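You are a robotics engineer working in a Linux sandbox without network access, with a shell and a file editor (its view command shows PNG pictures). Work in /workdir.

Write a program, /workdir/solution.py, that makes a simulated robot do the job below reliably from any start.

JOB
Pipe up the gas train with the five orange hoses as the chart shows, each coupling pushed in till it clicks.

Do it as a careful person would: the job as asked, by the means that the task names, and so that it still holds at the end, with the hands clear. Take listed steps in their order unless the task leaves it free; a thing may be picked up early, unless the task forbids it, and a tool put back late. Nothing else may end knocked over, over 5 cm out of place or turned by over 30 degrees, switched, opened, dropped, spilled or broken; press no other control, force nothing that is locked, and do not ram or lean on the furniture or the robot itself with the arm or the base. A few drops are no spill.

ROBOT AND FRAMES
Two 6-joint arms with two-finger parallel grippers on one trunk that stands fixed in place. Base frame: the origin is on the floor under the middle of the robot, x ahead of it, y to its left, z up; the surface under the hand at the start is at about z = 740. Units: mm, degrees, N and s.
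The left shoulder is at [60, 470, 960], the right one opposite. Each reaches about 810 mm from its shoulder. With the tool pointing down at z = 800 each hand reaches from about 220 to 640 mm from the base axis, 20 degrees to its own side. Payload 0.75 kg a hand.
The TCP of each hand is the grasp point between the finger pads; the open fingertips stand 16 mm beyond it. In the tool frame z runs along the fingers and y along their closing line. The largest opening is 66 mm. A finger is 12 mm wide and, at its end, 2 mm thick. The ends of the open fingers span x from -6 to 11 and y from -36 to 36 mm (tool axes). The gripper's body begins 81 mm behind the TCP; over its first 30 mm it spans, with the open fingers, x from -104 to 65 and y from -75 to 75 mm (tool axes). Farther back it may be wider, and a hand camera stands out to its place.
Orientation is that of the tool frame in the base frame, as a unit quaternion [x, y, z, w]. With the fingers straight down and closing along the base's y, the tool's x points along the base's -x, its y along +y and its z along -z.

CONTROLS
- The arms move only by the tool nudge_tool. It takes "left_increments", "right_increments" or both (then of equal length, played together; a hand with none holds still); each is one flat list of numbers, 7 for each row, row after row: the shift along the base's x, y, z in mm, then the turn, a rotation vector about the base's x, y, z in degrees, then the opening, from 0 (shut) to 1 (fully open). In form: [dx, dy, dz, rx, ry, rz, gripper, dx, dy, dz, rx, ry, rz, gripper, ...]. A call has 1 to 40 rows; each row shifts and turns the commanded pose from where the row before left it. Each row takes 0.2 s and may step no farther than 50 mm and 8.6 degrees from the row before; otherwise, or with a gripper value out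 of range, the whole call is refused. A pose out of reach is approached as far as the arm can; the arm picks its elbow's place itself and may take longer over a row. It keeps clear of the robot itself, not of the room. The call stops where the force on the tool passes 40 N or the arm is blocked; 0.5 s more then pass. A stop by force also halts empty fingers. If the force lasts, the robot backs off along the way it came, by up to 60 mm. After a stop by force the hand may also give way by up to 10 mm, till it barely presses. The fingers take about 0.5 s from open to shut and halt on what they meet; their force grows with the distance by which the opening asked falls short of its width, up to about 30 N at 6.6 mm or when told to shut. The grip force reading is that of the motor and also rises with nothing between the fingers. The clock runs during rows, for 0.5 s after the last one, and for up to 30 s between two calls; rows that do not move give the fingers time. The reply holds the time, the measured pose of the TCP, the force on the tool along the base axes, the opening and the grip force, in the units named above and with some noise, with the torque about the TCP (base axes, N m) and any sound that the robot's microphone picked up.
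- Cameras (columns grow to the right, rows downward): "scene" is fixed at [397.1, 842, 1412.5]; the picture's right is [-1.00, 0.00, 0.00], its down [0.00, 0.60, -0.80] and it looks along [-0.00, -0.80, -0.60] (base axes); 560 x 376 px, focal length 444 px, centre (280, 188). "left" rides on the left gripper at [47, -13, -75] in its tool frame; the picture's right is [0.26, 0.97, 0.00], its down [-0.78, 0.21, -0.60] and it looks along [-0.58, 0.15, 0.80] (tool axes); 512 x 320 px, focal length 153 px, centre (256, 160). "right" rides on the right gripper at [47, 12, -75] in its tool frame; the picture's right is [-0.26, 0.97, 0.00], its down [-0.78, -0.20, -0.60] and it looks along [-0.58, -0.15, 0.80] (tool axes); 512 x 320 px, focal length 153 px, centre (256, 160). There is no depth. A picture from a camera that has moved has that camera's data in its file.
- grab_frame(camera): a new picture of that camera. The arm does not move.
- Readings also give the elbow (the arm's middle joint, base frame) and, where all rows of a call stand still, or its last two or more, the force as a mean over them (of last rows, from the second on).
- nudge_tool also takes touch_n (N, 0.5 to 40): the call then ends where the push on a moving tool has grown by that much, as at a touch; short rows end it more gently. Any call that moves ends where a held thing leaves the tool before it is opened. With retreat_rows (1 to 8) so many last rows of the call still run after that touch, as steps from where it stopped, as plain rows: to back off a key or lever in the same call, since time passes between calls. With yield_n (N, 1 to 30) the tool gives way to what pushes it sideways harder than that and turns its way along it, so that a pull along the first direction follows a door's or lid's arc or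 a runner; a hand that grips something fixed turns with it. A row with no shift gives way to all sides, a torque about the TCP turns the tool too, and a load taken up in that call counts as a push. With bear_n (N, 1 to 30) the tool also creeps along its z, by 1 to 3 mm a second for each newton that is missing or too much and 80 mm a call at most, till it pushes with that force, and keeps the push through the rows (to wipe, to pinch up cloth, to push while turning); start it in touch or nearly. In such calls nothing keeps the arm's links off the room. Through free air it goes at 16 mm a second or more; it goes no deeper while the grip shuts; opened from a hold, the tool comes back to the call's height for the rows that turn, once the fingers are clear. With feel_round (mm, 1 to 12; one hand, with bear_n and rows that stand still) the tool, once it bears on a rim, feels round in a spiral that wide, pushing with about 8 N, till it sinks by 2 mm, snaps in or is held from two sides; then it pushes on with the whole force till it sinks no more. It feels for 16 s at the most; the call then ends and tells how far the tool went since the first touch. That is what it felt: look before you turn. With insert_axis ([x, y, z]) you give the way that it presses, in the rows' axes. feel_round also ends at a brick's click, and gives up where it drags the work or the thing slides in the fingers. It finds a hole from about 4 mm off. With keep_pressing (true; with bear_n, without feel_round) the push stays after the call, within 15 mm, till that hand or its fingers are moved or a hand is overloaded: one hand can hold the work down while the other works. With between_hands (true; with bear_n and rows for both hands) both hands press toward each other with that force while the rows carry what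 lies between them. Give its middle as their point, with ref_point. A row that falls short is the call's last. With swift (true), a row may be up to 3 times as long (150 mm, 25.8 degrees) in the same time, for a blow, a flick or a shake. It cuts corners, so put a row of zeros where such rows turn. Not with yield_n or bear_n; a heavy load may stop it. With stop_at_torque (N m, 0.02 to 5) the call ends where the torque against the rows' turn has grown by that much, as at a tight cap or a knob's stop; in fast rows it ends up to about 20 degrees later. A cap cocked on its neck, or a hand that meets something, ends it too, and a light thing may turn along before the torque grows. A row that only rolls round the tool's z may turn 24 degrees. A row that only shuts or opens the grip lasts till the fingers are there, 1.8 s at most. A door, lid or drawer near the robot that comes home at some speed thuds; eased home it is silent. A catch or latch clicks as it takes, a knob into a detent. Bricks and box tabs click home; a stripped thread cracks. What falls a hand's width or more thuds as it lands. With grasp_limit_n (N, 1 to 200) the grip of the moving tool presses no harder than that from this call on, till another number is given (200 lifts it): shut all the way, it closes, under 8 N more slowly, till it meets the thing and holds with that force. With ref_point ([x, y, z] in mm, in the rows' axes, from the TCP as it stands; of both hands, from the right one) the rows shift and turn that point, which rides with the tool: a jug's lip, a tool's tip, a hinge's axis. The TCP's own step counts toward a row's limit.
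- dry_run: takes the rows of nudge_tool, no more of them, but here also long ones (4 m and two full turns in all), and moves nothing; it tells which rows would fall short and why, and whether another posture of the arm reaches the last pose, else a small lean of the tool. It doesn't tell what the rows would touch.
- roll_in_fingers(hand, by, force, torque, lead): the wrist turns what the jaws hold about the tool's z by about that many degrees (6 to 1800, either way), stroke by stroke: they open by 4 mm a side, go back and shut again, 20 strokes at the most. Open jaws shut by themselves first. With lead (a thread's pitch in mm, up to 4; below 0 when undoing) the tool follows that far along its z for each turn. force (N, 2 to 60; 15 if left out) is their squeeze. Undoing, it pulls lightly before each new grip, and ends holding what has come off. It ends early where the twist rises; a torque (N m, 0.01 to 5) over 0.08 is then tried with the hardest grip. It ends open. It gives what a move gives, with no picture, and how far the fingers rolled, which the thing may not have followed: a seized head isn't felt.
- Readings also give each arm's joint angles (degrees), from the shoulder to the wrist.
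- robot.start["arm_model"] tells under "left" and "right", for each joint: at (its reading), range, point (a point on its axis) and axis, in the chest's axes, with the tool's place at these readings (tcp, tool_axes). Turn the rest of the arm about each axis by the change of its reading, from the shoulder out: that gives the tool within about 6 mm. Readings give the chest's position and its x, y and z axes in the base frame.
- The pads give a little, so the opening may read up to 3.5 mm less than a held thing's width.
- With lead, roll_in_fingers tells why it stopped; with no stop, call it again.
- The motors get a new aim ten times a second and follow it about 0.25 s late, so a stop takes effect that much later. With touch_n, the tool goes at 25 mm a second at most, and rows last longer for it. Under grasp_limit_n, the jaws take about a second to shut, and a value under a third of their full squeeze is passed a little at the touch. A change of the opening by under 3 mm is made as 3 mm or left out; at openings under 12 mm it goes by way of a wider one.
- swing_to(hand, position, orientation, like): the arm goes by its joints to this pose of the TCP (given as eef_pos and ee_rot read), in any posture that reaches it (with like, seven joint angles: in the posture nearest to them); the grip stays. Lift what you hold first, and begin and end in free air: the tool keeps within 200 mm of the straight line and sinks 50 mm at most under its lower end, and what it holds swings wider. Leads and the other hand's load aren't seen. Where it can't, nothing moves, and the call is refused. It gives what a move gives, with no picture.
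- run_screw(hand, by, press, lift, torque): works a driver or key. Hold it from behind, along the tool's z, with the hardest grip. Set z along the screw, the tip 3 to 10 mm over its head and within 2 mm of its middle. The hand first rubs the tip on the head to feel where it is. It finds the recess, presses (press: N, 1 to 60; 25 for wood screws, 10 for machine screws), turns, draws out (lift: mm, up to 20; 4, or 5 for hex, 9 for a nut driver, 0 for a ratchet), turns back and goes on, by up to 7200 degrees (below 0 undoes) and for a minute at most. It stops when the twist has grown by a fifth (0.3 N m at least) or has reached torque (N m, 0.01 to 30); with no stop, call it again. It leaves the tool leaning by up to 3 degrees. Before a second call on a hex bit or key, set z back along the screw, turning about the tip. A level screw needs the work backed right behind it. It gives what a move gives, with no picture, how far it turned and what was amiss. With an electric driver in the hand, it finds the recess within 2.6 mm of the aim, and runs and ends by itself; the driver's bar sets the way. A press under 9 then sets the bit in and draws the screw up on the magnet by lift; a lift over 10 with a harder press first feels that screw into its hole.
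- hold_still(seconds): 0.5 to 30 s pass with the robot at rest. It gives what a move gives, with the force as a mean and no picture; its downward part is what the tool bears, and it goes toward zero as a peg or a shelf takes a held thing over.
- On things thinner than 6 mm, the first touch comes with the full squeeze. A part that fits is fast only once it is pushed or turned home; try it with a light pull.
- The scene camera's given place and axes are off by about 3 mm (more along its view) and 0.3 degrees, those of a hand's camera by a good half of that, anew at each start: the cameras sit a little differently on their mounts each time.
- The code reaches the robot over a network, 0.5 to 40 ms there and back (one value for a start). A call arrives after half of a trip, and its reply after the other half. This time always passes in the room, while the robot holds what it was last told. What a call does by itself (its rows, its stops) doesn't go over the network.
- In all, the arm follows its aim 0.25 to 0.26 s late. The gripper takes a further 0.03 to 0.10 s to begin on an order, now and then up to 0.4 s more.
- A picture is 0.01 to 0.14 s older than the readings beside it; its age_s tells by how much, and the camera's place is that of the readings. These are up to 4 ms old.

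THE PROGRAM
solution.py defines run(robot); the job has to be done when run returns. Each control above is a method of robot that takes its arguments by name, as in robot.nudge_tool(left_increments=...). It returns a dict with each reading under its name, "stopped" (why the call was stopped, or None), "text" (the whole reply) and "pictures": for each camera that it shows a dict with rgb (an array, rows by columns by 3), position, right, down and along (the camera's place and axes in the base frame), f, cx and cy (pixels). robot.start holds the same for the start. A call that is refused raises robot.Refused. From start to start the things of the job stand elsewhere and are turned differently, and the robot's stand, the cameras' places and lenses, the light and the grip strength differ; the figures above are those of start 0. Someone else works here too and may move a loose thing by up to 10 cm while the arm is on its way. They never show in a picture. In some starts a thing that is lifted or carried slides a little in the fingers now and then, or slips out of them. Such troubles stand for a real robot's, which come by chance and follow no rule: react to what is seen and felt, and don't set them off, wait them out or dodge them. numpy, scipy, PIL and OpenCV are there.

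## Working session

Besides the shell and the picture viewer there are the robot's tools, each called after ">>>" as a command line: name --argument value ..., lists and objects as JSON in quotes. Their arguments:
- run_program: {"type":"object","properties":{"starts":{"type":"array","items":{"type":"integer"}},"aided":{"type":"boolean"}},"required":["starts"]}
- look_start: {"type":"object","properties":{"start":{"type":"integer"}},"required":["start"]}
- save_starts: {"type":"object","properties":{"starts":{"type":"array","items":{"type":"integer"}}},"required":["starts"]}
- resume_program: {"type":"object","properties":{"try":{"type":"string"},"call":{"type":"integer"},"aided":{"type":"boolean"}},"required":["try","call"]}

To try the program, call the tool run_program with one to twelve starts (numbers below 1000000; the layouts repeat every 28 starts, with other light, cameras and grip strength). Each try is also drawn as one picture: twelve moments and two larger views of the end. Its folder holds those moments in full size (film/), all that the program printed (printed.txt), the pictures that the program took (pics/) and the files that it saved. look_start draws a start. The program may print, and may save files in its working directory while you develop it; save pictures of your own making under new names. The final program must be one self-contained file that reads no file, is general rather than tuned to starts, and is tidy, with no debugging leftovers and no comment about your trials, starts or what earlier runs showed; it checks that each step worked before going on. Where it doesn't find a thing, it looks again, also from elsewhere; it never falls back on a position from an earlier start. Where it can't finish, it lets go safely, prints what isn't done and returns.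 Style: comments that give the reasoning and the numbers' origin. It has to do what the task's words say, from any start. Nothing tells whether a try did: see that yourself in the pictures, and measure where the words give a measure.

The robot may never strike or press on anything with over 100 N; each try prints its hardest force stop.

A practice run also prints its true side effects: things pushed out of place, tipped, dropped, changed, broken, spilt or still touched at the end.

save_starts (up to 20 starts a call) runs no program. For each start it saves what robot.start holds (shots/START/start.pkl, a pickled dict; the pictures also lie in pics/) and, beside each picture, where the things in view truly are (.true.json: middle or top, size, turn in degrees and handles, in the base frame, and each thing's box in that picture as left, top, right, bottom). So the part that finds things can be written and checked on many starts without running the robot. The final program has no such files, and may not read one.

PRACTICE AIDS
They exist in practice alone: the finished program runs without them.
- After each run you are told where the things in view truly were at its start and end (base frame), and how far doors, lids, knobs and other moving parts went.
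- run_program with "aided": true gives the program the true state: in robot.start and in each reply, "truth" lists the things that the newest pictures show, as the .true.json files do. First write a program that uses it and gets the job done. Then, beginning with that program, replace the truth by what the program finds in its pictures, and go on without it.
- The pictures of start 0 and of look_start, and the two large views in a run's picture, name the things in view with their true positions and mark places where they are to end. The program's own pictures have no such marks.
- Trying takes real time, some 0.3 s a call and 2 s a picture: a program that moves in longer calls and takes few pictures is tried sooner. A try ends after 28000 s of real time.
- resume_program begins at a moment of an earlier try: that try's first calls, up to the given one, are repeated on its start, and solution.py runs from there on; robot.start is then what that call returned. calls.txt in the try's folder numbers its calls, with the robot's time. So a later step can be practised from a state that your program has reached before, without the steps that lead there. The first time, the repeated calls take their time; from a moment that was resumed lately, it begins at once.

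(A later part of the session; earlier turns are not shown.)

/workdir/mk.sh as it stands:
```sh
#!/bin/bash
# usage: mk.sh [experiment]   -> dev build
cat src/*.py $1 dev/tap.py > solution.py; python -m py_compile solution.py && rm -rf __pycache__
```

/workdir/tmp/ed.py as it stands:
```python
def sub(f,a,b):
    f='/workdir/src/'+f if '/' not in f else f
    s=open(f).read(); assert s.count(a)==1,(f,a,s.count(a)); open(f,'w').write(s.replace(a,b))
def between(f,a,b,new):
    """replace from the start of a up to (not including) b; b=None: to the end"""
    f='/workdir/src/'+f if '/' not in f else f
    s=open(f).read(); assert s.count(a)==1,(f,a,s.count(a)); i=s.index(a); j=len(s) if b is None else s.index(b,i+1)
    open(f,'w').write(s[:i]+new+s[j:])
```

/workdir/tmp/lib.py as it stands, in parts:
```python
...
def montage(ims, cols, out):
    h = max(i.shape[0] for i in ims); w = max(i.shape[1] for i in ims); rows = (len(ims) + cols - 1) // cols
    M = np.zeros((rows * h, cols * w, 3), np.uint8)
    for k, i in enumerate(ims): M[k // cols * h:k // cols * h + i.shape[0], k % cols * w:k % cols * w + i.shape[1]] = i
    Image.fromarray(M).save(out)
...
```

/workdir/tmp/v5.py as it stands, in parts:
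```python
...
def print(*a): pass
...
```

View /workdir/tmp/a.png

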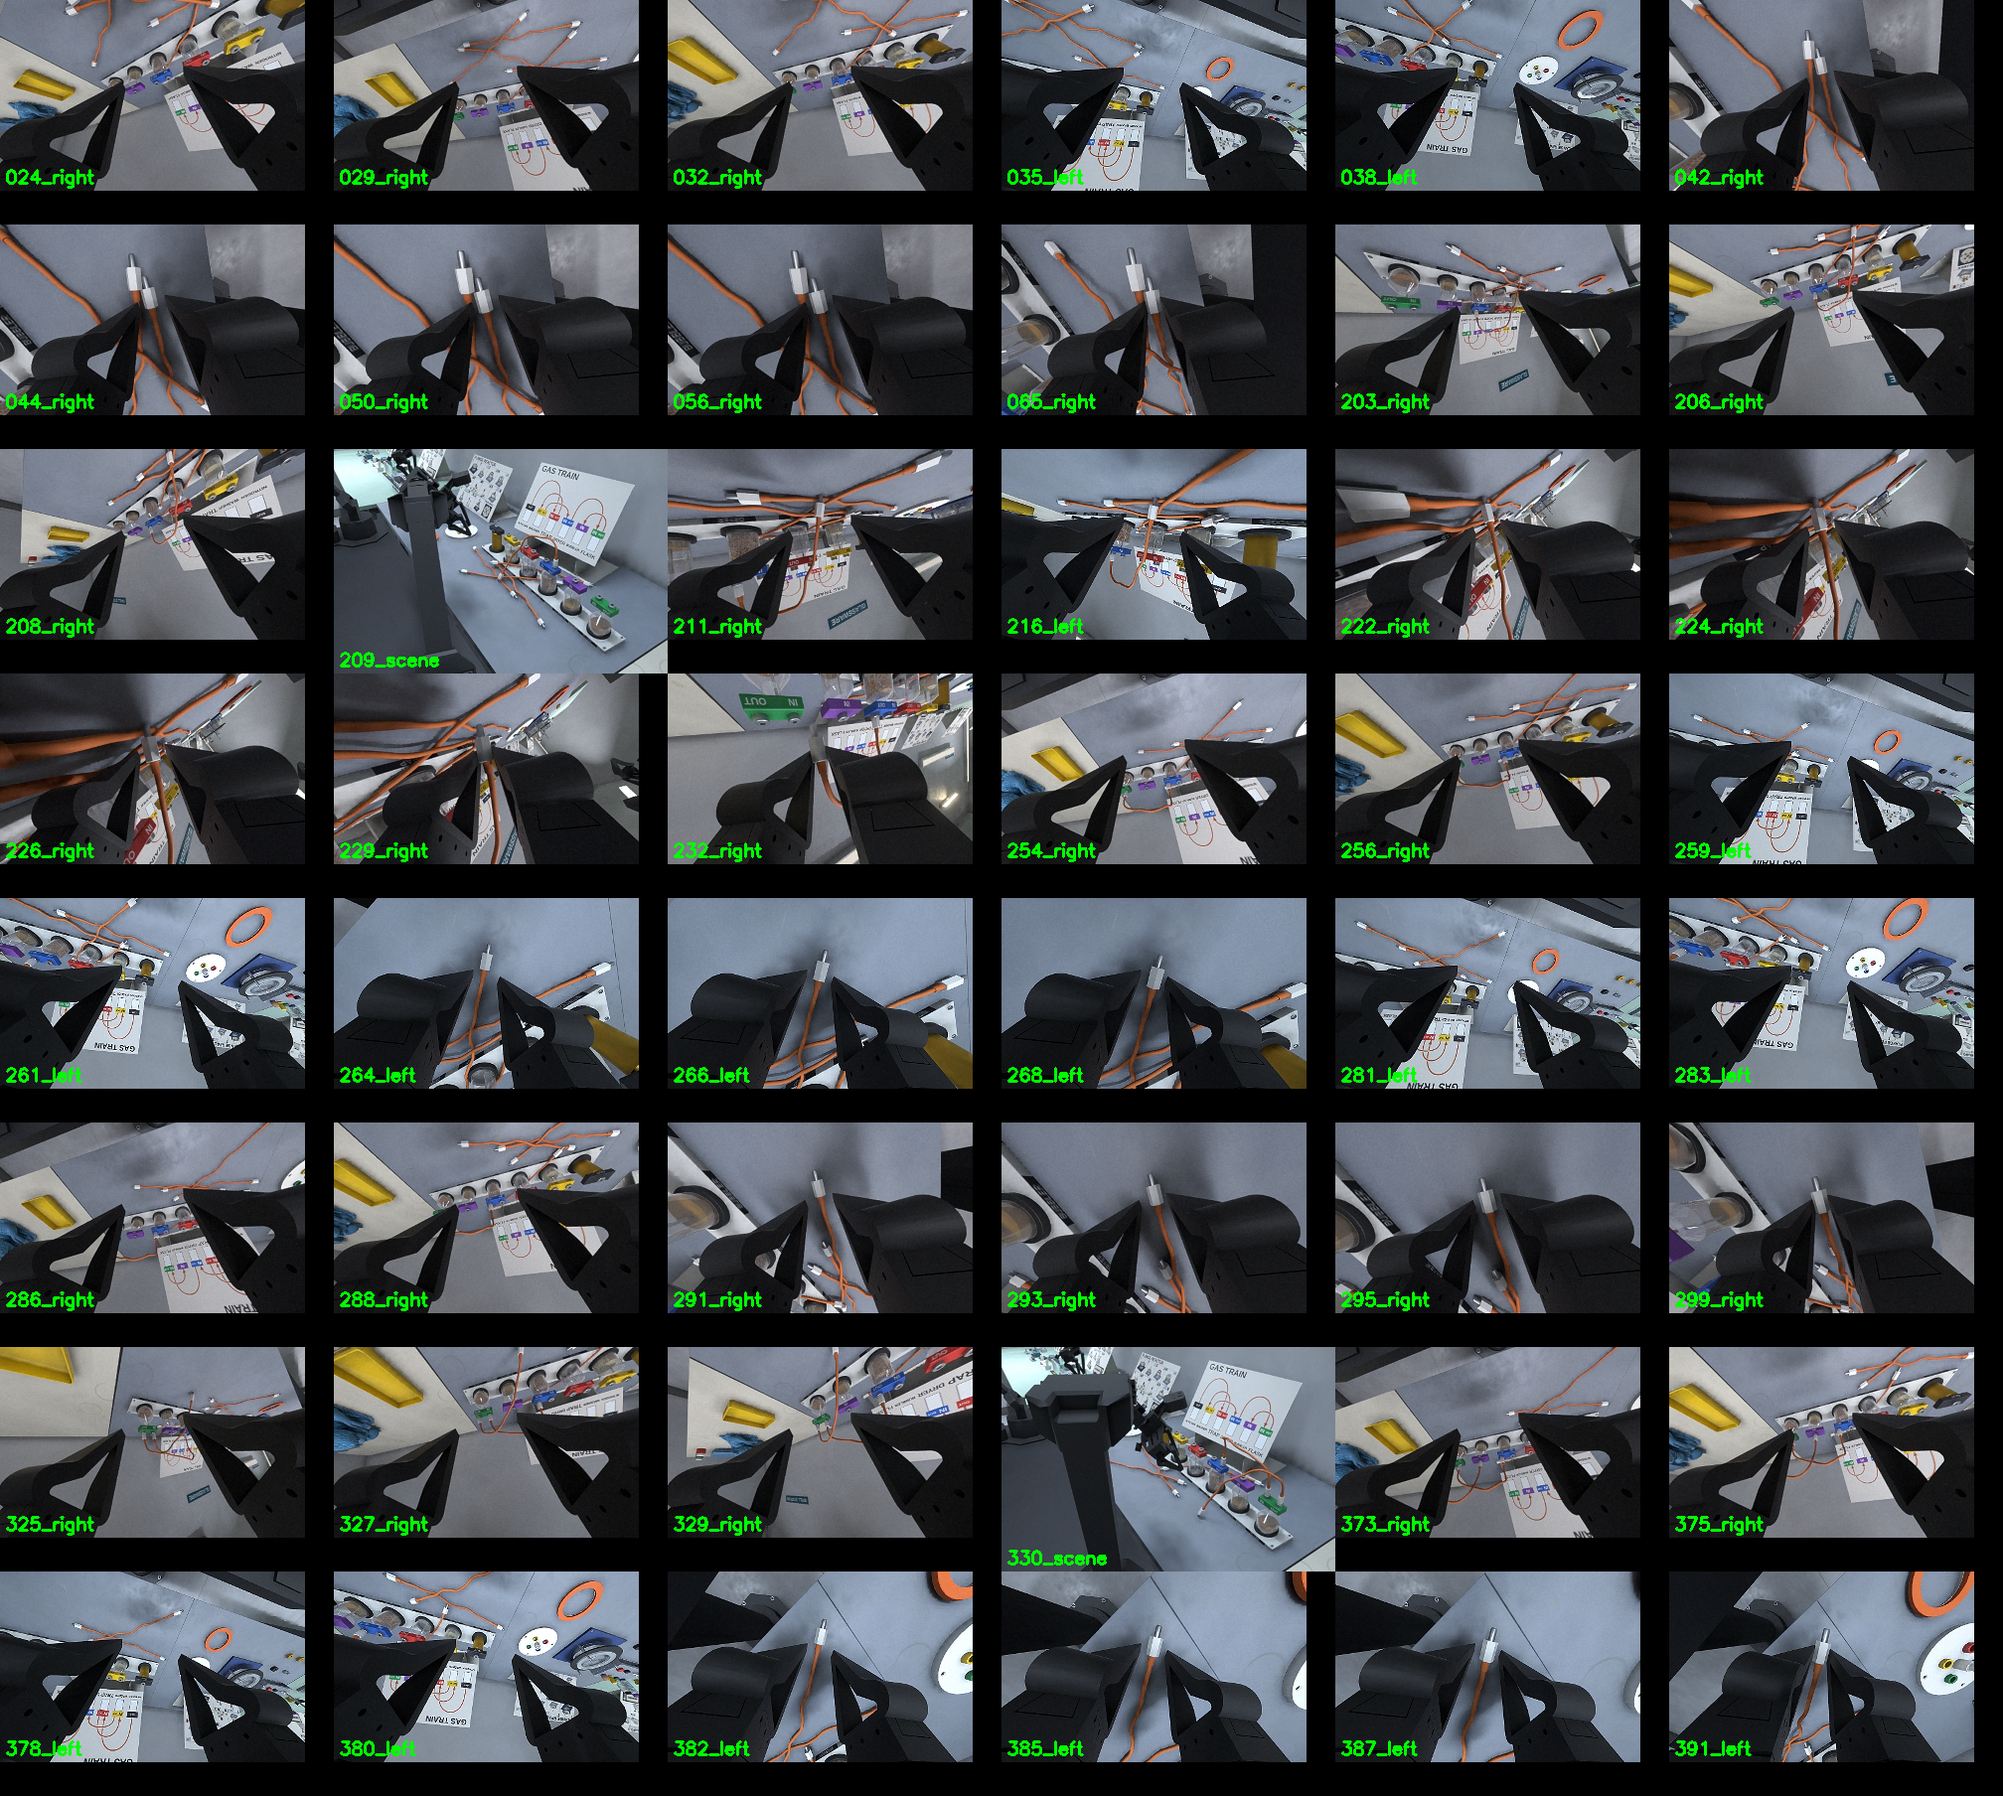

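```bash
cd /workdir && ls runs | sed 's/_start.*//' | uniq -c | tr '\n' ' '; echo; python - <<'E'
import glob,re,collections
H=collections.Counter();bad=[]
for f in sorted(glob.glob('runs/0[23]*/out.txt')):
    if int(f[5:8])<25: continue
    n=0;k=0
    for l in open(f):
        if ' MOVE ' in l: n=0;mv=l.split('cost')[0].strip()
        if 'spot 3' in l: n+=1
        if ' push ' in l and n:
            H[n]+=1;k+=1
            if n>=4: bad.append((f[5:-8],k,n,mv))
            n=0
print(sorted(H.items()))
for b in bad: print(b)
E
```

```text
      1 003       1 004       1 005       1 006       1 007       1 008       1 009       1 010       1 011       3 012       4 013       2 014       4 015       1 016       1 017       1 018       4 019       1 020       1 021       6 022      12 023      12 024      12 025      12 026      12 027      12 028      12 029      12 031      12 032      12 033       1 034       1 035       1 036      12 037       4 038 
[(1, 739), (2, 53), (3, 56), (4, 8), (5, 8), (6, 7), (7, 4), (8, 1), (9, 1), (11, 1)]
('025_start13', 1, 5, '[28] MOVE WASHER IN  left')
('025_start21', 8, 4, '[395] MOVE TRAP OUT  right')
('025_start27', 8, 5, '[428] MOVE FLASK OUT  right')
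('025_start27', 9, 5, '[515] MOVE TRAP IN  right')
('025_start54', 8, 4, '[442] MOVE WASHER IN  left')
('025_start54', 9, 6, '[507] MOVE DRYER IN  right')
('025_start8', 7, 4, '[343] MOVE NITROGEN OUT  left')
('026_start31', 4, 4, '[189] MOVE FLASK OUT  right')
('026_start37', 9, 7, '[502] MOVE BUBBLER IN  right')
('026_start39', 10, 5, '[508] MOVE WASHER IN  left')
('026_start41', 9, 6, '[469] MOVE DRYER OUT  left')
('026_start55', 4, 4, '[226] MOVE TRAP OUT  right')
('026_start55', 6, 5, '[350] MOVE FLASK OUT  right')
('027_start29', 2, 6, '[74] MOVE DRYER IN  left')
('027_start32', 9, 4, '[462] MOVE DRYER OUT  right')
('027_start46', 7, 5, '[357] MOVE DRYER IN  right')
('027_start51', 9, 6, '[457] MOVE BUBBLER IN  right')
('027_start52', 1, 7, '[28] MOVE WASHER IN  left')
('027_start82', 1, 4, '[28] MOVE FLASK OUT  right')
('028_start73', 5, 5, '[376] MOVE TRAP IN  left')
('028_start73', 7, 6, '[550] MOVE TRAP OUT  left')
('029_start58', 2, 8, '[117] MOVE NITROGEN OUT  left')
('029_start67', 3, 7, '[178] MOVE DRYER OUT  left')
('029_start70', 7, 7, '[408] MOVE DRYER OUT  right')
('032_start14125', 3, 11, '[165] MOVE BUBBLER IN  right')
('032_start17152', 2, 9, '[76] MOVE FLASK OUT  right')
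('032_start17152', 3, 6, '[185] MOVE TRAP IN  right')
('033_start23206', 10, 6, '[519] MOVE FLASK OUT  right')
('033_start26233', 1, 4, '[32] MOVE WASHER IN  left')
('033_start30815', 6, 5, '[346] MOVE TRAP OUT  left')
```

```bash
cd /workdir && grep -E "found|MOVE|astride|Looking|STOP" runs/038_start59986/out.txt | cut -c1-420 | head -20; echo; grep -E "MOVE|astride|Looking|STOP" runs/038_start57996/out.txt | cut -c1-200; sed -n 140,392p src/b_see.py
```

```text
[28] found [(0.94, [([361.0, 184.0, 748.0], 0.88, 4.0), ([399.0, -175.0, 754.0], 0.79, 16.2)]), (0.96, [([341.0, -309.0, 750.0], 0.85, 4.8), ([433.0, 38.0, 750.0], 0.48, 11.5)]), (0.72, [([285.0, 281.0, 747.0], 0.85, 0.5)]), (0.97, [([396.0, 250.0, 751.0], 0.83, 5.2), ([411.0, -109.0, 754.0], 0.26, 15.3)]), (0.97, [([442.0, 207.0, 752.0], 0.77, 7.3), ([375.0, -147.0, 749.0], 0.53, 12.1)])]
[28] MOVE WASHER IN  left cost 3.5 [284.7 281.2 746.9] [ 0.2  1.  -0. ] -138 [-55.   29.7 119.   24.8  54.5  27.3]
[75] MOVE TRAP OUT  left cost 0.6 [370.4  81.4 762.4] [-0.3 -0.2 -0.9] None [ -66.2   46.    85.6   48.2   59.9 -123.6]
[111] found [(0.94, [([363.0, 183.0, 748.0], 0.91, 2.4), ([400.0, -177.0, 752.0], 0.79, 11.0)]), (0.97, [([342.0, -312.0, 747.0], 0.88, 6.1), ([435.0, 37.0, 749.0], 0.49, 12.7)]), (0.97, [([399.0, 249.0, 748.0], 0.87, 3.7)]), (0.98, [([446.0, 206.0, 748.0], 0.78, 9.6), ([377.0, -148.0, 747.0], 0.65, 13.2)])]
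[111] MOVE DRYER OUT  left cost 5.7 [363.  182.8 748.2] [-0.   1.  -0.1] -138 [-47.9  38.4  93.9   9.4  57.7  33.8]
[165] MOVE FLASK IN  right cost 0.6 [ 415.3 -255.9  762.2] [-0.2 -0.3 -0.9] None [ 44.8  28.4 129.8  68.6 -31.6 -48.3]
[220] found [(0.94, [([340.0, -314.0, 747.0], 0.88, 6.7), ([435.0, 36.0, 749.0], 0.51, 13.2)]), (0.98, [([398.0, 248.0, 750.0], 0.84, 4.2)]), (0.98, [([444.0, 205.0, 751.0], 0.72, 1.2), ([398.0, -154.0, 759.0], 0.58, 3.5)])]
[220] MOVE DRYER IN  right cost 7.6 [ 397.7 -154.   758.7] [-0.1 -1.  -0. ] 138 [ 47.7  45.7  77.3 -10.   69.4 -33.7]
[286] MOVE WASHER OUT  left cost 1.9 [461.9 217.9 758. ] [-0.2  0.7 -0.7] None [-42.4  33.5 118.  107.7  24.9 -93.7]
[331] found [(0.93, [([381.0, 135.0, 749.0], 0.91, 0.0), ([328.0, -224.0, 747.0], 0.77, 0.0)]), (0.96, [([367.0, 392.0, 747.0], 0.86, 0.0), ([431.0, 34.0, 749.0], 0.73, 0.0)]), (0.18, [([608.0, -35.0, 822.0], 0.34, 26.3)])]
[331] MOVE NITROGEN OUT  left cost 3.1 [367.3 392.3 747.2] [-0.2  1.  -0.1] -138 [-28.2  30.8 115.5  25.1  54.4  31.6]
[381] MOVE TRAP IN  left cost 0.6 [363.6 148.1 762.4] [-0.3 -0.2 -0.9] None [ -62.6   34.2  111.7   66.3   42.3 -137.8]
[419] found [(0.93, [([328.0, -223.0, 750.0], 0.9, 0.0), ([382.0, 136.0, 747.0], 0.9, 0.0)])]
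[419] MOVE BUBBLER IN  right cost 3.1 [ 327.7 -222.5  749.7] [-0.2 -1.   0. ] 138 [ 49.   35.4 101.8 -11.6  60.1 -24.2]
[466] MOVE FLASK OUT  right cost 0.7 [355.9 -39.2 762.8] [-0.3  0.2 -0.9] None [ 67.2  39.6 102.1 -79.2  33.4 136.2]

[32] astride [376.5 118.3 746.4] [573.3 -79.3 755.8] 1 [('NITROGEN OUT', 'TRAP IN'), ('DRYER OUT', 'FLASK IN'), ('FLASK OUT', 'BUBBLER IN')]
[32] MOVE DRYER OUT  right cost 10.0 [ 321.2 -267.   746.8] [-0.3 -1.   0. ] 138 [ 43.7  31.3 110.8 -10.6  54.4 -21.1]
[40] STOP right stopped in row 1 (right hand): the force on the tool passed its limit at 51 N (the readings are from after the stop); the commanded pose is now the measured one ['stops so far: 1, the 
[41] Looking again: the nut is not between the fingers
[53] astride [376.5 118.7 746. ] [571.5 -80.8 757.4] 2 [('NITROGEN OUT', 'TRAP IN'), ('DRYER OUT', 'FLASK IN'), ('FLASK OUT', 'BUBBLER IN')]
[53] MOVE DRYER OUT  right cost 13.0 [ 319.1 -266.4  746.8] [-0.4 -0.9 -0.1] 138 [ 42.6  29.4 113.6  -8.3  50.3 -20.4]
[61] Looking again: the nut is not between the fingers
[73] astride [376.1 118.9 746.3] [573.6 -78.6 753.7] 1 [('NITROGEN OUT', 'TRAP IN'), ('DRYER OUT', 'FLASK IN'), ('FLASK OUT', 'BUBBLER IN')]
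[73] MOVE TRAP IN  right cost 6.8 [ 298.5 -239.4  746.5] [-0.3 -1.   0. ] 138 [ 46.9  27.  117.6  -5.8  43.1 -23.1]
[127] MOVE NITROGEN OUT  left cost 0.4 [423.1 128.5 763.5] [-0.3  0.2 -0.9] None [ -57.8   39.8  101.    69.2   41.9 -104.9]
[172] astride [373.8 119.2 746.6] [572.  -77.1 757.9] 0 [('DRYER OUT', 'FLASK IN'), ('FLASK OUT', 'BUBBLER IN')]
[172] MOVE None  left cost 2.9 [373.8 119.2 746.6] [-0.7  0.7  0. ] None [-48.   53.8  64.2  -0.3  80.4  -0.8]
[198] MOVE DRYER OUT  right cost 4.6 [390.7  25.3 747.3] [-0.   1.  -0.1] -138 [ 50.3  50.7  72.1  25.1  40.9 121.7]
[243] MOVE FLASK IN  right cost 0.7 [ 424.9 -322.3  762.8] [-0.3 -0.2 -0.9] None [  5.7  27.2 129.  -89.2 -33.9  48.3]
[303] MOVE TRAP OUT  right cost 8.6 [448.5 -99.2 748.9] [-0.  -1.  -0.1] 138 [ 44.7  53.3  62.5  -1.9  65.9 -44.5]
[359] MOVE WASHER IN  left cost 1.4 [491.  128.6 763. ] [-0.2  0.2 -0.9] None [-40.5  39.8 110.1 -14.  -23.5  13.5]
[401] MOVE FLASK OUT  right cost 3.8 [ 353.9 -171.3  748.6] [-0.3 -0.9 -0.1] 138 [ 50.4  48.4  77.1  -9.6  79.1 -17.9]
[463] MOVE BUBBLER IN  right cost 0.7 [ 511.9 -200.4  762.9] [-0.4  0.2 -0.9] None [ 41.   40.5  94.9 -55.4  35.6 107.7]
[505] MOVE WASHER OUT  left cost 5.1 [373.7 398.2 751.3] [-0.6  0.8 -0.1] -138 [-19.3  27.3 116.7  12.   48.7  28.1]
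[553] MOVE DRYER IN  right cost 0.4 [ 457.5 -102.2  762.9] [-0.2 -0.3 -0.9] None [ 56.6  45.2  91.3 -70.   43.2  98.2]
    points = origin + points @ axes.T
    shown = view.sees(points)
    points, tangents, outward, kinds = points[shown], tangents[shown] @ axes.T, outward[shown] @ axes.T, kinds[shown]
    pixels = view.project(points)
    along = unit(view.project(points + .1 * tangents) - pixels)
    across = along[:, ::-1] * [-1, 1]
    across *= np.sign(((view.project(points + .1 * outward) - pixels) * across).sum(1))[:, None]
    offsets = np.arange(-reach - 2, reach + 2.1, .5)
    line = pixels[:, None] + offsets[:, None] * across[:, None]
    colour = sum(sample(view.image, line + s * along[:, None]) for s in (-.8, 0, .8)) / 3
    change = colour[:, 5:-3] - colour[:, 3:-5]
    contrast = norm(change, axis=2) / (colour[:, 4:-4].mean(2) + 25)
    before, after = np.roll(contrast, 1, 1), np.roll(contrast, -1, 1)
    peak = (contrast >= before) & (contrast > after)
    peak[:, [0, -1]] = False
    places = offsets[4:-4] + peak * .25 * (after - before) / np.maximum(2 * contrast - before - after, 1e-6)
    strength = peak * model.likely(view, kinds, line, change.sum(2)) * contrast**2 / (contrast**2 + model.FAINT**2)
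    off_centre = (across * (pixels - view.centre)).sum(1) / view.focal
    normal = across @ view.axes[:, :2].T - np.outer(off_centre, view.axes[:, 2])
    normal *= (view.focal / view.depth(points))[:, None]
    return np.c_[normal, np.cross(points - pivot, normal)], places, strength, kinds


class RackModel:
    """The heads' outlines (kinds 0 to 5, by head) and the socket rings."""
    RING_FOOT, BORE, RING = 10, 20, 21  # a ring's foot lies on head number kind - RING_FOOT
    FAINT = .12  # an edge with this change of colour per pixel counts half

    def __init__(self, plugged=()):
        self.plugged = plugged

    def outline(self, eye, coarse):
        """The edges that show from the eye. A coarse fit goes by the heads alone."""
        edges, inner = Outline(), HEAD_HALF - HEAD_BEVEL
        for k, centre in enumerate(HEADS):
            seen_from = eye - centre
            for axis, count in enumerate((5, 14, 4)):
                i, j = (axis + 1) % 3, (axis + 2) % 3
                for si, sj in ((1, 1), (1, -1), (-1, 1), (-1, -1)):
                    if (seen_from[i] * si > HEAD_HALF[i]) == (seen_from[j] * sj > HEAD_HALF[j]):
                        continue  # an edge is on the outline where just one of its faces shows
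                    p = np.zeros((count, 3))
                    p[:, axis] = np.linspace(-1, 1, count) * (HEAD_HALF[axis] - 3.5)
                    p[:, i], p[:, j] = si * inner[i], sj * inner[j]
                    out = unit(np.cross(np.eye(3)[axis], p - seen_from))
                    out *= np.sign(out[:, i] * si + out[:, j] * sj)[:, None]
                    edges.add(centre + p + out * HEAD_BEVEL, np.eye(3)[axis], out, k)
        angles = np.arange(16) * np.pi / 8
        radial = np.c_[np.cos(angles), np.sin(angles), 0 * angles]
        tangent = np.cross(UP, radial)
        for name, centre in ({} if coarse else PORTS).items():
            seen_from = eye - centre
            toward = level(seen_from)
            front, free = radial @ toward, name not in self.plugged
            edges.add(centre + radial * BORE_RADIUS, tangent, radial, self.BORE,
                      free and seen_from[2] > .2 * norm(seen_from))
            edges.add(centre + radial * RING_RADIUS - UP * RING_HEIGHT, tangent, radial,
                      self.RING_FOOT + VESSELS.index(name.split()[0]), (front > .2) & (seen_from[2] > 0))
            edges.add(centre + radial * (RING_RADIUS - .3) - UP * .3, tangent, radial, self.RING,
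                      (front < -.1) & (free and seen_from[2] > 0))
            sine = min(RING_RADIUS / norm(seen_from[:2]), 1)
            for s in (1, -1):
                out = s * np.cross(UP, toward) * np.sqrt(1 - sine**2) + toward * sine
                edges.add(centre + out * RING_RADIUS - np.outer([.25, .45, .65, .85], UP) * RING_HEIGHT,
                          UP, out, self.RING)
        arrays = edges.arrays()
        shown = ~self.hidden(eye, arrays[0])
        return [a[shown] for a in arrays]

    @staticmethod
    def hidden(eye, points):
        """Which points have a head or a ring between them and the eye."""
        sight = eye - points
        sight[abs(sight) < 1e-6] = 1e-6
        near, far = [(HEADS[:, None] + s * (HEAD_HALF - 1) - points) / sight for s in (-1, 1)]
        enter, leave = np.minimum(near, far).max(2), np.maximum(near, far).min(2)
        by_head = ((leave > enter) & (enter > 0) & (enter < 1)).any(0)
        off = points[:, :2] - np.array(list(PORTS.values()))[:, None, :2]
        length = (sight[:, :2]**2).sum(1)
        nearest = -(off * sight[:, :2]).sum(2) / length
        passing = ((off + nearest[..., None] * sight[:, :2])**2).sum(2)
        half = np.sqrt(np.maximum((RING_RADIUS + .7)**2 - passing, 0) / length)
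        low, high = np.sort([(z - points[:, 2]) / sight[:, 2] for z in (SOCKET_TOP - RING_HEIGHT, SOCKET_TOP + .7)], 0)
        enter, leave = np.maximum(nearest - half, low), np.minimum(nearest + half, high)
        return by_head | ((leave > enter) & (enter > 0) & (norm(off, axis=2) > RING_RADIUS + 1)).any(0)

    def likely(self, view, kinds, line, brightening):
        """A head's edge has its colour on one side only; black, and a bore, are the darker side."""
        colour = np.zeros(line.shape[:2])
        for k, mask in enumerate(view.heads):
            rows = (kinds == k) | (kinds == self.RING_FOOT + k)
            colour[rows] = sample(mask, line[rows])
        inside, outside, kinds = colour[:, :-8], colour[:, 8:], kinds[:, None]
        return np.select([kinds == 0, kinds < self.RING_FOOT, kinds == self.RING_FOOT,
                          kinds < self.BORE, kinds == self.BORE],
                         [inside * (brightening > 0), inside * (1 - outside), outside * (brightening < 0),
                          outside * (1 - inside), brightening > 0], 1.)


def head_points():
    """Points on the top and front of each head, shape (6, n, 3)."""
    top = [[x, y, HEAD_HALF[2]] for x in (-12, 12) for y in (-32, -16, 0, 16, 32)]
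    front = [[-HEAD_HALF[0], y, 0] for y in (-32, 0, 32)]
    return HEADS[:, None] + np.array(top + front)


def find_rack(views):
    """The rack's origin and axes that put the most heads on their colours.

    The chart's labels have the same colours but not the heads' spacing. The masks are widened by
    the 12 mm or so that an uncalibrated hand camera errs by.
    """
    step, best = 4., (-1,)
    xs, ys = np.arange(300, 801, step), np.arange(-750, 751, step)
    grid = np.stack(np.broadcast_arrays(xs[:, None], ys, SOCKET_TOP - RING_HEIGHT - 3), -1)
    maps = np.zeros((5,) + grid.shape[:2], np.float32)
    for view in views:
        pixels, shown = view.project(grid), view.sees(grid)
        for k in range(5):
            mask = sample(view.heads[k + 1], pixels) * shown
            inside = cv2.blur(mask, (17, 9))
            maps[k] += cv2.GaussianBlur(np.clip(inside - 1.3 * cv2.blur(mask, (41, 33)), 0, .4), (0, 0), 2) / .4
    for yaw in np.arange(-30, 31, 1.5) * DEG:
        total = 0
        for k in range(5):
            dx, dy = about(2, yaw)[:2, 1] * HEADS[k + 1, 1] / step
            total = total + np.sqrt(cv2.warpAffine(maps[k], np.array([[1, 0, -dy], [0, 1, -dx]]), maps[k].shape[::-1]))
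        i, j = np.unravel_index(total.argmax(), total.shape)
        best = max(best, (total[i, j], xs[i], ys[j], yaw))
    return np.array([best[1], best[2], 0.]), about(2, best[3])


def rough_turn(view, origin, axes):
    """The turn of the rack about the camera, up to 9 degrees a way, that best puts the coloured
    heads on their colours and the gaps between them off these."""
    heads = origin + head_points()[1:] @ axes.T
    around = origin + (HEADS[1:, None] + [[0, 52, 0], [0, -52, 0], [32, 0, 14], [-30, 0, -12]]) @ axes.T
    masks = [cv2.GaussianBlur(mask, (0, 0), 2) for mask in view.heads[1:]]
    best = np.zeros(3)
    for span, step in ((9, 1.5), (1, .5)):
        ticks = np.arange(-span, span + .1, step) * DEG
        turns = best + np.stack(np.meshgrid(ticks, ticks, ticks), -1).reshape(-1, 3)
        spins, score = turn(turns).transpose(0, 2, 1), -(norm(turns, axis=1) / (15 * DEG))**2
        for mask, on, off in zip(masks, heads, around):
            for points, weight in ((on, 1), (off, -.5)):
                score += weight * sample(mask, view.project(view.eye + (points - view.eye) @ spins)).mean(1)
        best = turns[score.argmax()]
    return best


# ---------------------------------------------------------------- calibration

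# One finger's hull in tool axes, y counted outward from its pad; measured from its silhouettes.
FINGER = np.array([[-6, .5, 16], [9.5, .5, 16], [9.5, 3, 16], [16, 22, -27], [20, 37, -36], [22, 38, -50],
                   [24, 36, -68], [15, 5, -68], [-20, 7, -60]])


class Calibration:
    """A Kalman filter for where the rack stands and how each arm truly sits.

    The motors' readings miss the hand by degrees, but nearly all of that is a fixed offset on each
    joint, and the rest the camera's seat. Every picture of the rack refines these.
    State: the rack's shift and turn (6), then for each arm its joint offsets (6) and its camera's
    shift and turn in tool axes (6).
    """
    FIRST = {"left": 6, "right": 18}
    SCATTER = np.diag([.4] * 3 + [.12 * DEG] * 3)**2  # what changes from posture to posture

    def __init__(self, start):
        self.mounts = {}
        for side in self.FIRST:
            view = View(start["pictures"][side])
            tool = Rotation.from_quat(start[side + "_ee_rot"]).as_matrix()
            self.mounts[side] = (view.eye - start[side + "_eef_pos"]) @ tool, tool.T @ view.axes
        self.begin(np.zeros(3), np.eye(3))

    def begin(self, origin, axes):
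        """Start from a rough place of the rack. The doubts for an arm add up to the few degrees that
        its readings may be off, and the 1.5 mm and 0.2 degrees of a camera's seat. The rack stands level."""
        self.guess, self.state = (origin, axes), np.zeros(30)
        arm = [*np.array([.7, .5, .5, 2.5, 2.5, 2.5]) * DEG, 1.5, 1.5, 1.5, *[.2 * DEG] * 3]
        self.cov = np.diag([30, 30, .01, 1e-4, 1e-4, 4 * DEG] + arm + arm)**2

    def rack(self):
        """Its origin and axes."""
        return self.guess[0] + self.state[:3], about(2, self.state[5]) @ self.guess[1]

    def offsets(self, side):
        """True joint angles less read ones."""
        return self.state[self.FIRST[side]:][:6]

    def mount(self, side):
        """The camera's place and axes in tool axes."""
        seat = self.state[self.FIRST[side] + 6:][:6]
        return self.mounts[side][0] + seat[:3], turn(seat[3:]) @ self.mounts[side][1]

    def adopt(self, view, side, q, width):
        """Note which hand took a fresh picture, at which read joint angles, and what its fingers hide."""
        tool = view.axes @ self.mounts[side][1].T
        view.side, view.q = side, follow(side, q, view.eye - tool @ self.mounts[side][0], tool, 2.)
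        view.eye, view.axes = self.mount(side)
        hidden = np.zeros(view.size[::-1], np.uint8)
        for s in (1, -1):
            corners = view.project((FINGER + [0, width / 2, 0]) * [1, s, 1])
            cv2.fillConvexPoly(hidden, cv2.convexHull(corners.round().astype(np.int32)), 1)
        view.clear = 1 - hidden.astype(np.float32)
        self.place(view)

    def place(self, view):
        """Put the view's camera where the filter expects it."""
        tcp, tool = forward(view.side, view.q + self.offsets(view.side))
        eye, axes = self.mount(view.side)
        view.eye, view.axes = tcp + tool @ eye, tool @ axes

    def tool_pose(self, view):
        """The TCP and tool axes of the hand that took the view."""
        eye, axes = self.mount(view.side)
        tool = view.axes @ axes.T
        return view.eye - tool @ eye, tool

    def effect(self, view):
        """How the state moves the rack as this camera sees it: shift and turn about the eye."""
        first, q = self.FIRST[view.side], view.q + self.offsets(view.side)
        effect = np.zeros((6, 30))
        effect[:, :6] = np.eye(6)
        effect[:3, 5] = np.cross(UP, view.eye - self.rack()[0])
        effect[:, first:first + 6] = -jacobian(view.side, q, view.eye)
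        effect[:, first + 6:first + 12] = -np.kron(np.eye(2), forward(view.side, q)[1])
        return effect

    def update(self, view, plugged=()):
        """Fit the rack in a view, learn from it and correct the view's pose. False if not seen."""
        self.place(view)
        effect, (origin, axes) = self.effect(view), self.rack()
        expected = effect @ self.cov @ effect.T + self.SCATTER
        vague = np.trace(expected[3:, 3:]) > (1.2 * DEG)**2 or np.trace(expected[:3, :3]) > 6**2
        first = np.r_[0, 0, 0, rough_turn(view, origin, axes) if vague else np.zeros(3)]
        schedule = ([(14, 7), (10, 4), (8, 3)] if vague else [(6, 2.5)]) + [(4, 1.5), (3, .8), (2, .5)]
        x, information, kinds, found = fit_edges([view], RackModel(plugged), origin, axes, view.eye,
                                                 expected, schedule, first)
        hold, heads = np.linalg.inv(expected), found[kinds < 6]
        view.fit = heads.mean() if len(heads) else 0, len(heads), found.sum(), x @ hold @ x #D
        # In the hand's shadow few of the heads' edges show; that will do once a false fit is unlikely.
        # The last test is one of chi-square, which a true fit all but never fails.
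        if len(heads) < 8 or heads.mean() < (.36 if vague else .2) or found.sum() < 20 or x @ hold @ x > 40:
            return False
        gain = self.cov @ effect.T @ hold
        self.state = self.state + gain @ x
        self.cov = self.cov - gain @ (expected - np.linalg.inv(hold + information)) @ gain.T
        seen_at, seen_axes = view.eye + x[:3] + turn(x[3:]) @ (origin - view.eye), turn(x[3:]) @ axes
        origin, axes = self.rack()
        view.eye, view.axes = origin + axes @ (seen_axes.T @ (view.eye - seen_at)), axes @ seen_axes.T @ view.axes
        return True
```

```bash
cd /workdir && cat > tmp/cmap.py <<'E'
import glob,os,sys
def cmap(run):
    g=[int(l.split()[0]) for l in open(f'/workdir/runs/{run}/calls.txt') if 'grab_frame' in l]
    fs=[os.path.basename(f)[:-4] for f in sorted(glob.glob(f'/workdir/runs/{run}/pics/*.png'))][3:]
    return dict(zip(fs,g))
if __name__=='__main__':
    m=cmap(sys.argv[1]); print({k:v for k,v in m.items() if int(k[:3]) in map(int,sys.argv[2:])})
E
python tmp/cmap.py 037_start69964 67 89 94 124 143 149 672 711 714; python tmp/cmap.py 037_start57996 283 288 601 603 608; python tmp/cmap.py 037_start59986 302 347 353 457 462; cat dev/e31.py; cat dev/e30.py | head -30; cat tmp/ed2.py
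```

```text
{'067_left': 57, '089_left': 74, '094_left': 78, '124_left': 103, '143_left': 120, '149_right': 125, '672_left': 622, '711_right': 660, '714_left': 663}
{'283_left': 246, '288_right': 251, '601_left': 550, '603_left': 552, '608_right': 557}
{'302_scene': 265, '347_left': 308, '353_right': 313, '457_right': 413, '462_left': 418}

def run(robot):
    start = robot.start; robot.start = _pk.load(open('/workdir/shots/0/start.pkl', 'rb'))
    job = Job(robot); robot.start = start
    r = robot.hold_still(seconds=.5)
    for a in job.arms.values(): a.take(r); a.aim = a.read.copy()
    job.room.plugged = set(PORTS) - {'WASHER OUT'}; job.home = set(job.room.plugged); job.latched = set(job.home)
    job.setbacks = 1
    job.pipe_up(); job.park()
    print('not done', [p for p in PORTS if p not in job.home])

def run(robot):
    job = resumed(robot, '032_start18161', 401)
    arm = job.arm
    ok = arm.move(arm.pose()[0] + [-3, -9, -9], pace=20.)
    print('moved', ok, arm.stopped)
    job.setbacks += 1; job.put_down(); job.calibrate = lambda: None; job.pipe_up(); job.park()
    print('not done', [p for p in PORTS if p not in job.home])
exec(open('/workdir/tmp/ed.py').read())
def sub(f,a,b,_s=sub):
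    try:_s(f,a,b)
    except AssertionError as e: print('FAIL',e)
def between(f,a,b,new,_s=between):
    try:_s(f,a,b,new)
    except (AssertionError,ValueError) as e: print('FAIL',f,a,e)
```

```bash
cd /workdir && cat > dev/e40.py <<'E'

def run(robot):
    r = robot.hold_still(seconds=.5)
    _bi.print(r['left_eef_pos'], r['left_grip_width'], r['left_ft_force'])
    r = robot.grab_frame(camera='left')
    for t in r['truth']:
        if t['name'] == 'hose coupling' and t['centre'][2] > 800: _bi.print(t['centre'], t['tilt'], t.get('turn'))
E
./mk.sh dev/e40.py
```

```text
(no output)
```

>>> resume_program --try "037_start69964" --call 95 --aided true

```text
start 69964: the program ran to its end; ended at 142 s after 2 calls; force stops 0; side effects: gas hose2 a is still touched; picture: runs/039_start69964/film.png
truly, at the start (base frame, mm): gas hose middle [296.0, 197.0, 744.0]; hose coupling middle [303.0, 378.0, 747.0], turned -2.0 degrees; hose coupling middle [287.0, 16.0, 747.0], turned 178.0 degrees; gas hose middle [350.0, -87.0, 750.0]; hose coupling middle [275.0, 79.0, 752.0], turned 25.0 degrees; hose coupling middle [421.0, -254.0, 748.0], turned -157.0 degrees; gas hose middle [486.0, 29.0, 744.0]; hose coupling middle [475.0, 210.0, 747.0], turned 3.0 degrees; hose coupling middle [493.0, -152.0, 747.0], turned -178.0 degrees; gas hose middle [382.0, -152.0, 744.0]; hose coupling middle [393.0, 29.0, 747.0], turned -2.0 degrees; hose coupling middle [363.0, -333.0, 747.0], turned 175.0 degrees; gas hose middle [348.0, 52.0, 744.0]; hose coupling middle [408.0, 224.0, 747.0], turned -18.0 degrees; hose coupling middle [286.0, -118.0, 747.0], turned 163.0 degrees; hose chart middle [745.0, 37.0, 913.0], turned -86.0 degrees
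truly, at the end (base frame, mm): gas hose middle [296.0, 197.0, 744.0]; hose coupling middle [303.0, 378.0, 747.0], turned -2.0 degrees; hose coupling middle [287.0, 16.0, 747.0], turned 178.0 degrees; gas hose middle [350.0, -87.0, 750.0]; hose coupling middle [276.0, 79.0, 752.0], turned 25.0 degrees; hose coupling middle [421.0, -254.0, 748.0], turned -157.0 degrees; gas hose middle [550.0, 91.0, 888.0]; hose coupling middle [548.0, 209.0, 879.0], turned 21.0 degrees; hose coupling middle [507.0, -10.0, 762.0], turned 154.0 degrees; gas hose middle [381.0, -152.0, 744.0]; hose coupling middle [392.0, 29.0, 747.0], turned -3.0 degrees; hose coupling middle [363.0, -333.0, 747.0], turned 175.0 degrees; gas hose middle [348.0, 52.0, 744.0]; hose coupling middle [408.0, 224.0, 747.0], turned -18.0 degrees; hose coupling middle [286.0, -118.0, 747.0], turned 163.0 degrees; hose chart middle [745.0, 37.0, 913.0], turned -86.0 degrees
[544.1, 214.1, 893.3] 12.8 [1.8, -0.1, 5.9]
[548.0, 209.0, 879.0] 21 None
real 1 s, 2 calls
```

>>> resume_program --try "037_start69964" --call 100 --aided true

```text
start 69964: the program ran to its end; ended at 150 s after 2 calls; force stops 0; side effects: gas hose2 a is still touched; picture: runs/040_start69964/film.png
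truly, at the start (base frame, mm): gas hose middle [296.0, 197.0, 744.0]; hose coupling middle [303.0, 378.0, 747.0], turned -2.0 degrees; hose coupling middle [287.0, 16.0, 747.0], turned 178.0 degrees; gas hose middle [350.0, -87.0, 750.0]; hose coupling middle [275.0, 79.0, 752.0], turned 25.0 degrees; hose coupling middle [421.0, -254.0, 748.0], turned -157.0 degrees; gas hose middle [486.0, 29.0, 744.0]; hose coupling middle [475.0, 210.0, 747.0], turned 3.0 degrees; hose coupling middle [493.0, -152.0, 747.0], turned -178.0 degrees; gas hose middle [382.0, -152.0, 744.0]; hose coupling middle [393.0, 29.0, 747.0], turned -2.0 degrees; hose coupling middle [363.0, -333.0, 747.0], turned 175.0 degrees; gas hose middle [348.0, 52.0, 744.0]; hose coupling middle [408.0, 224.0, 747.0], turned -18.0 degrees; hose coupling middle [286.0, -118.0, 747.0], turned 163.0 degrees; hose chart middle [745.0, 37.0, 913.0], turned -86.0 degrees
truly, at the end (base frame, mm): gas hose middle [296.0, 197.0, 744.0]; hose coupling middle [303.0, 378.0, 747.0], turned -2.0 degrees; hose coupling middle [287.0, 16.0, 747.0], turned 178.0 degrees; gas hose middle [350.0, -87.0, 750.0]; hose coupling middle [276.0, 79.0, 752.0], turned 25.0 degrees; hose coupling middle [421.0, -254.0, 748.0], turned -157.0 degrees; gas hose middle [550.0, 89.0, 887.0]; hose coupling middle [547.0, 208.0, 879.0], turned 21.0 degrees; hose coupling middle [507.0, -14.0, 762.0], turned 155.0 degrees; gas hose middle [381.0, -152.0, 744.0]; hose coupling middle [392.0, 29.0, 747.0], turned -3.0 degrees; hose coupling middle [363.0, -333.0, 747.0], turned 175.0 degrees; gas hose middle [348.0, 52.0, 744.0]; hose coupling middle [408.0, 224.0, 747.0], turned -18.0 degrees; hose coupling middle [286.0, -118.0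, 747.0], turned 163.0 degrees; hose chart middle [745.0, 37.0, 913.0], turned -86.0 degrees
[543.7, 213.6, 892.7] 12.8 [1.2, 0.0, 0.9]
[547.0, 208.0, 879.0] 22 None
real 1 s, 2 calls
```

>>> resume_program --try "037_start69964" --call 78 --aided true

```text
start 69964: the program ran to its end; ended at 110 s after 2 calls; force stops 0; side effects: gas hose2 a is still touched; picture: runs/041_start69964/film.png
truly, at the start (base frame, mm): gas hose middle [296.0, 197.0, 744.0]; hose coupling middle [303.0, 378.0, 747.0], turned -2.0 degrees; hose coupling middle [287.0, 16.0, 747.0], turned 178.0 degrees; gas hose middle [350.0, -87.0, 750.0]; hose coupling middle [275.0, 79.0, 752.0], turned 25.0 degrees; hose coupling middle [421.0, -254.0, 748.0], turned -157.0 degrees; gas hose middle [486.0, 29.0, 744.0]; hose coupling middle [475.0, 210.0, 747.0], turned 3.0 degrees; hose coupling middle [493.0, -152.0, 747.0], turned -178.0 degrees; gas hose middle [382.0, -152.0, 744.0]; hose coupling middle [393.0, 29.0, 747.0], turned -2.0 degrees; hose coupling middle [363.0, -333.0, 747.0], turned 175.0 degrees; gas hose middle [348.0, 52.0, 744.0]; hose coupling middle [408.0, 224.0, 747.0], turned -18.0 degrees; hose coupling middle [286.0, -118.0, 747.0], turned 163.0 degrees; hose chart middle [745.0, 37.0, 913.0], turned -86.0 degrees
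truly, at the end (base frame, mm): gas hose middle [296.0, 197.0, 744.0]; hose coupling middle [303.0, 378.0, 747.0], turned -2.0 degrees; hose coupling middle [287.0, 16.0, 747.0], turned 178.0 degrees; gas hose middle [350.0, -87.0, 750.0]; hose coupling middle [276.0, 79.0, 752.0], turned 25.0 degrees; hose coupling middle [421.0, -254.0, 748.0], turned -157.0 degrees; gas hose middle [546.0, 96.0, 897.0]; hose coupling middle [553.0, 206.0, 892.0], turned 20.0 degrees; gas hose middle [381.0, -152.0, 744.0]; hose coupling middle [392.0, 29.0, 747.0], turned -3.0 degrees; hose coupling middle [363.0, -333.0, 747.0], turned 175.0 degrees; gas hose middle [348.0, 52.0, 744.0]; hose coupling middle [408.0, 224.0, 747.0], turned -18.0 degrees; hose coupling middle [286.0, -118.0, 747.0], turned 163.0 degrees; hose chart middle [745.0, 37.0, 913.0], turned -86.0 degrees; yellow tray middle [400.0, -555.0, 757.0], turned -90.0 degrees
[547.3, 212.4, 905.4] 12.8 [0.3, -0.3, 1.9]
[553.0, 206.0, 892.0] 12 None
real 1 s, 2 calls
```

```bash
cd /workdir && python - <<'E'
exec(open('tmp/lib.py').read())
ims=[]
for r in ('041','039','040'):
    f=sorted(glob.glob(f'runs/{r}_start69964/pics/*left.png'))[-1]
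    im=np.array(Image.open(f).convert('RGB'))[20:200,180:360]
    ims.append(cv2.resize(im,None,fx=3.5,fy=3.5,interpolation=cv2.INTER_CUBIC))
montage(ims,3,'tmp/a.png')
E
python - <<'E'
import glob,re,numpy as np
# landing depth at the first failed spot against the offset that finally went in
rows=[]
num=r'(-?\d+\.?\d*(?:e-?\d+)?)'
for f in sorted(glob.glob('/workdir/runs/0[23]*/out.txt')):
    if int(f.split('/')[3][:3])<26: continue
    S=[]
    for l in open(f):
        if ' sight ' in l or ' MOVE ' in l: S=[]
        if ' spot 3' in l:
            v=[float(x) for x in re.findall(num,l.split('spot 3')[1])]
            S.append(v)
        if ' push ' in l and S:
            if len(S)>1: rows.append((S[0][7],S[-1][2],S[-1][3],len(S)))
            S=[]
R=np.array(rows);print(len(R),np.corrcoef(R[:,0],R[:,1])[0,1])
for lo,hi in((-9,-1.5),(-1.5,-1),(-1,-.5),(-.5,0),(0,.5),(.5,1),(1,9)):
    m=(R[:,0]>=lo)&(R[:,0]<hi)
    if m.any(): print(lo,hi,m.sum(),'x mean %.1f sd %.1f'%(R[m,1].mean(),R[m,1].std()), 'share>0 %.2f'%(R[m,1]>0).mean())
E
```

```text
115 -0.017566376890919284
-1.5 -1 13 x mean 1.1 sd 1.0 share>0 0.77
-1 -0.5 22 x mean 1.0 sd 1.4 share>0 0.82
-0.5 0 62 x mean 0.7 sd 1.2 share>0 0.71
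0 0.5 17 x mean 1.5 sd 1.0 share>0 0.94
1 9 1 x mean -0.2 sd 0.0 share>0 0.00
```

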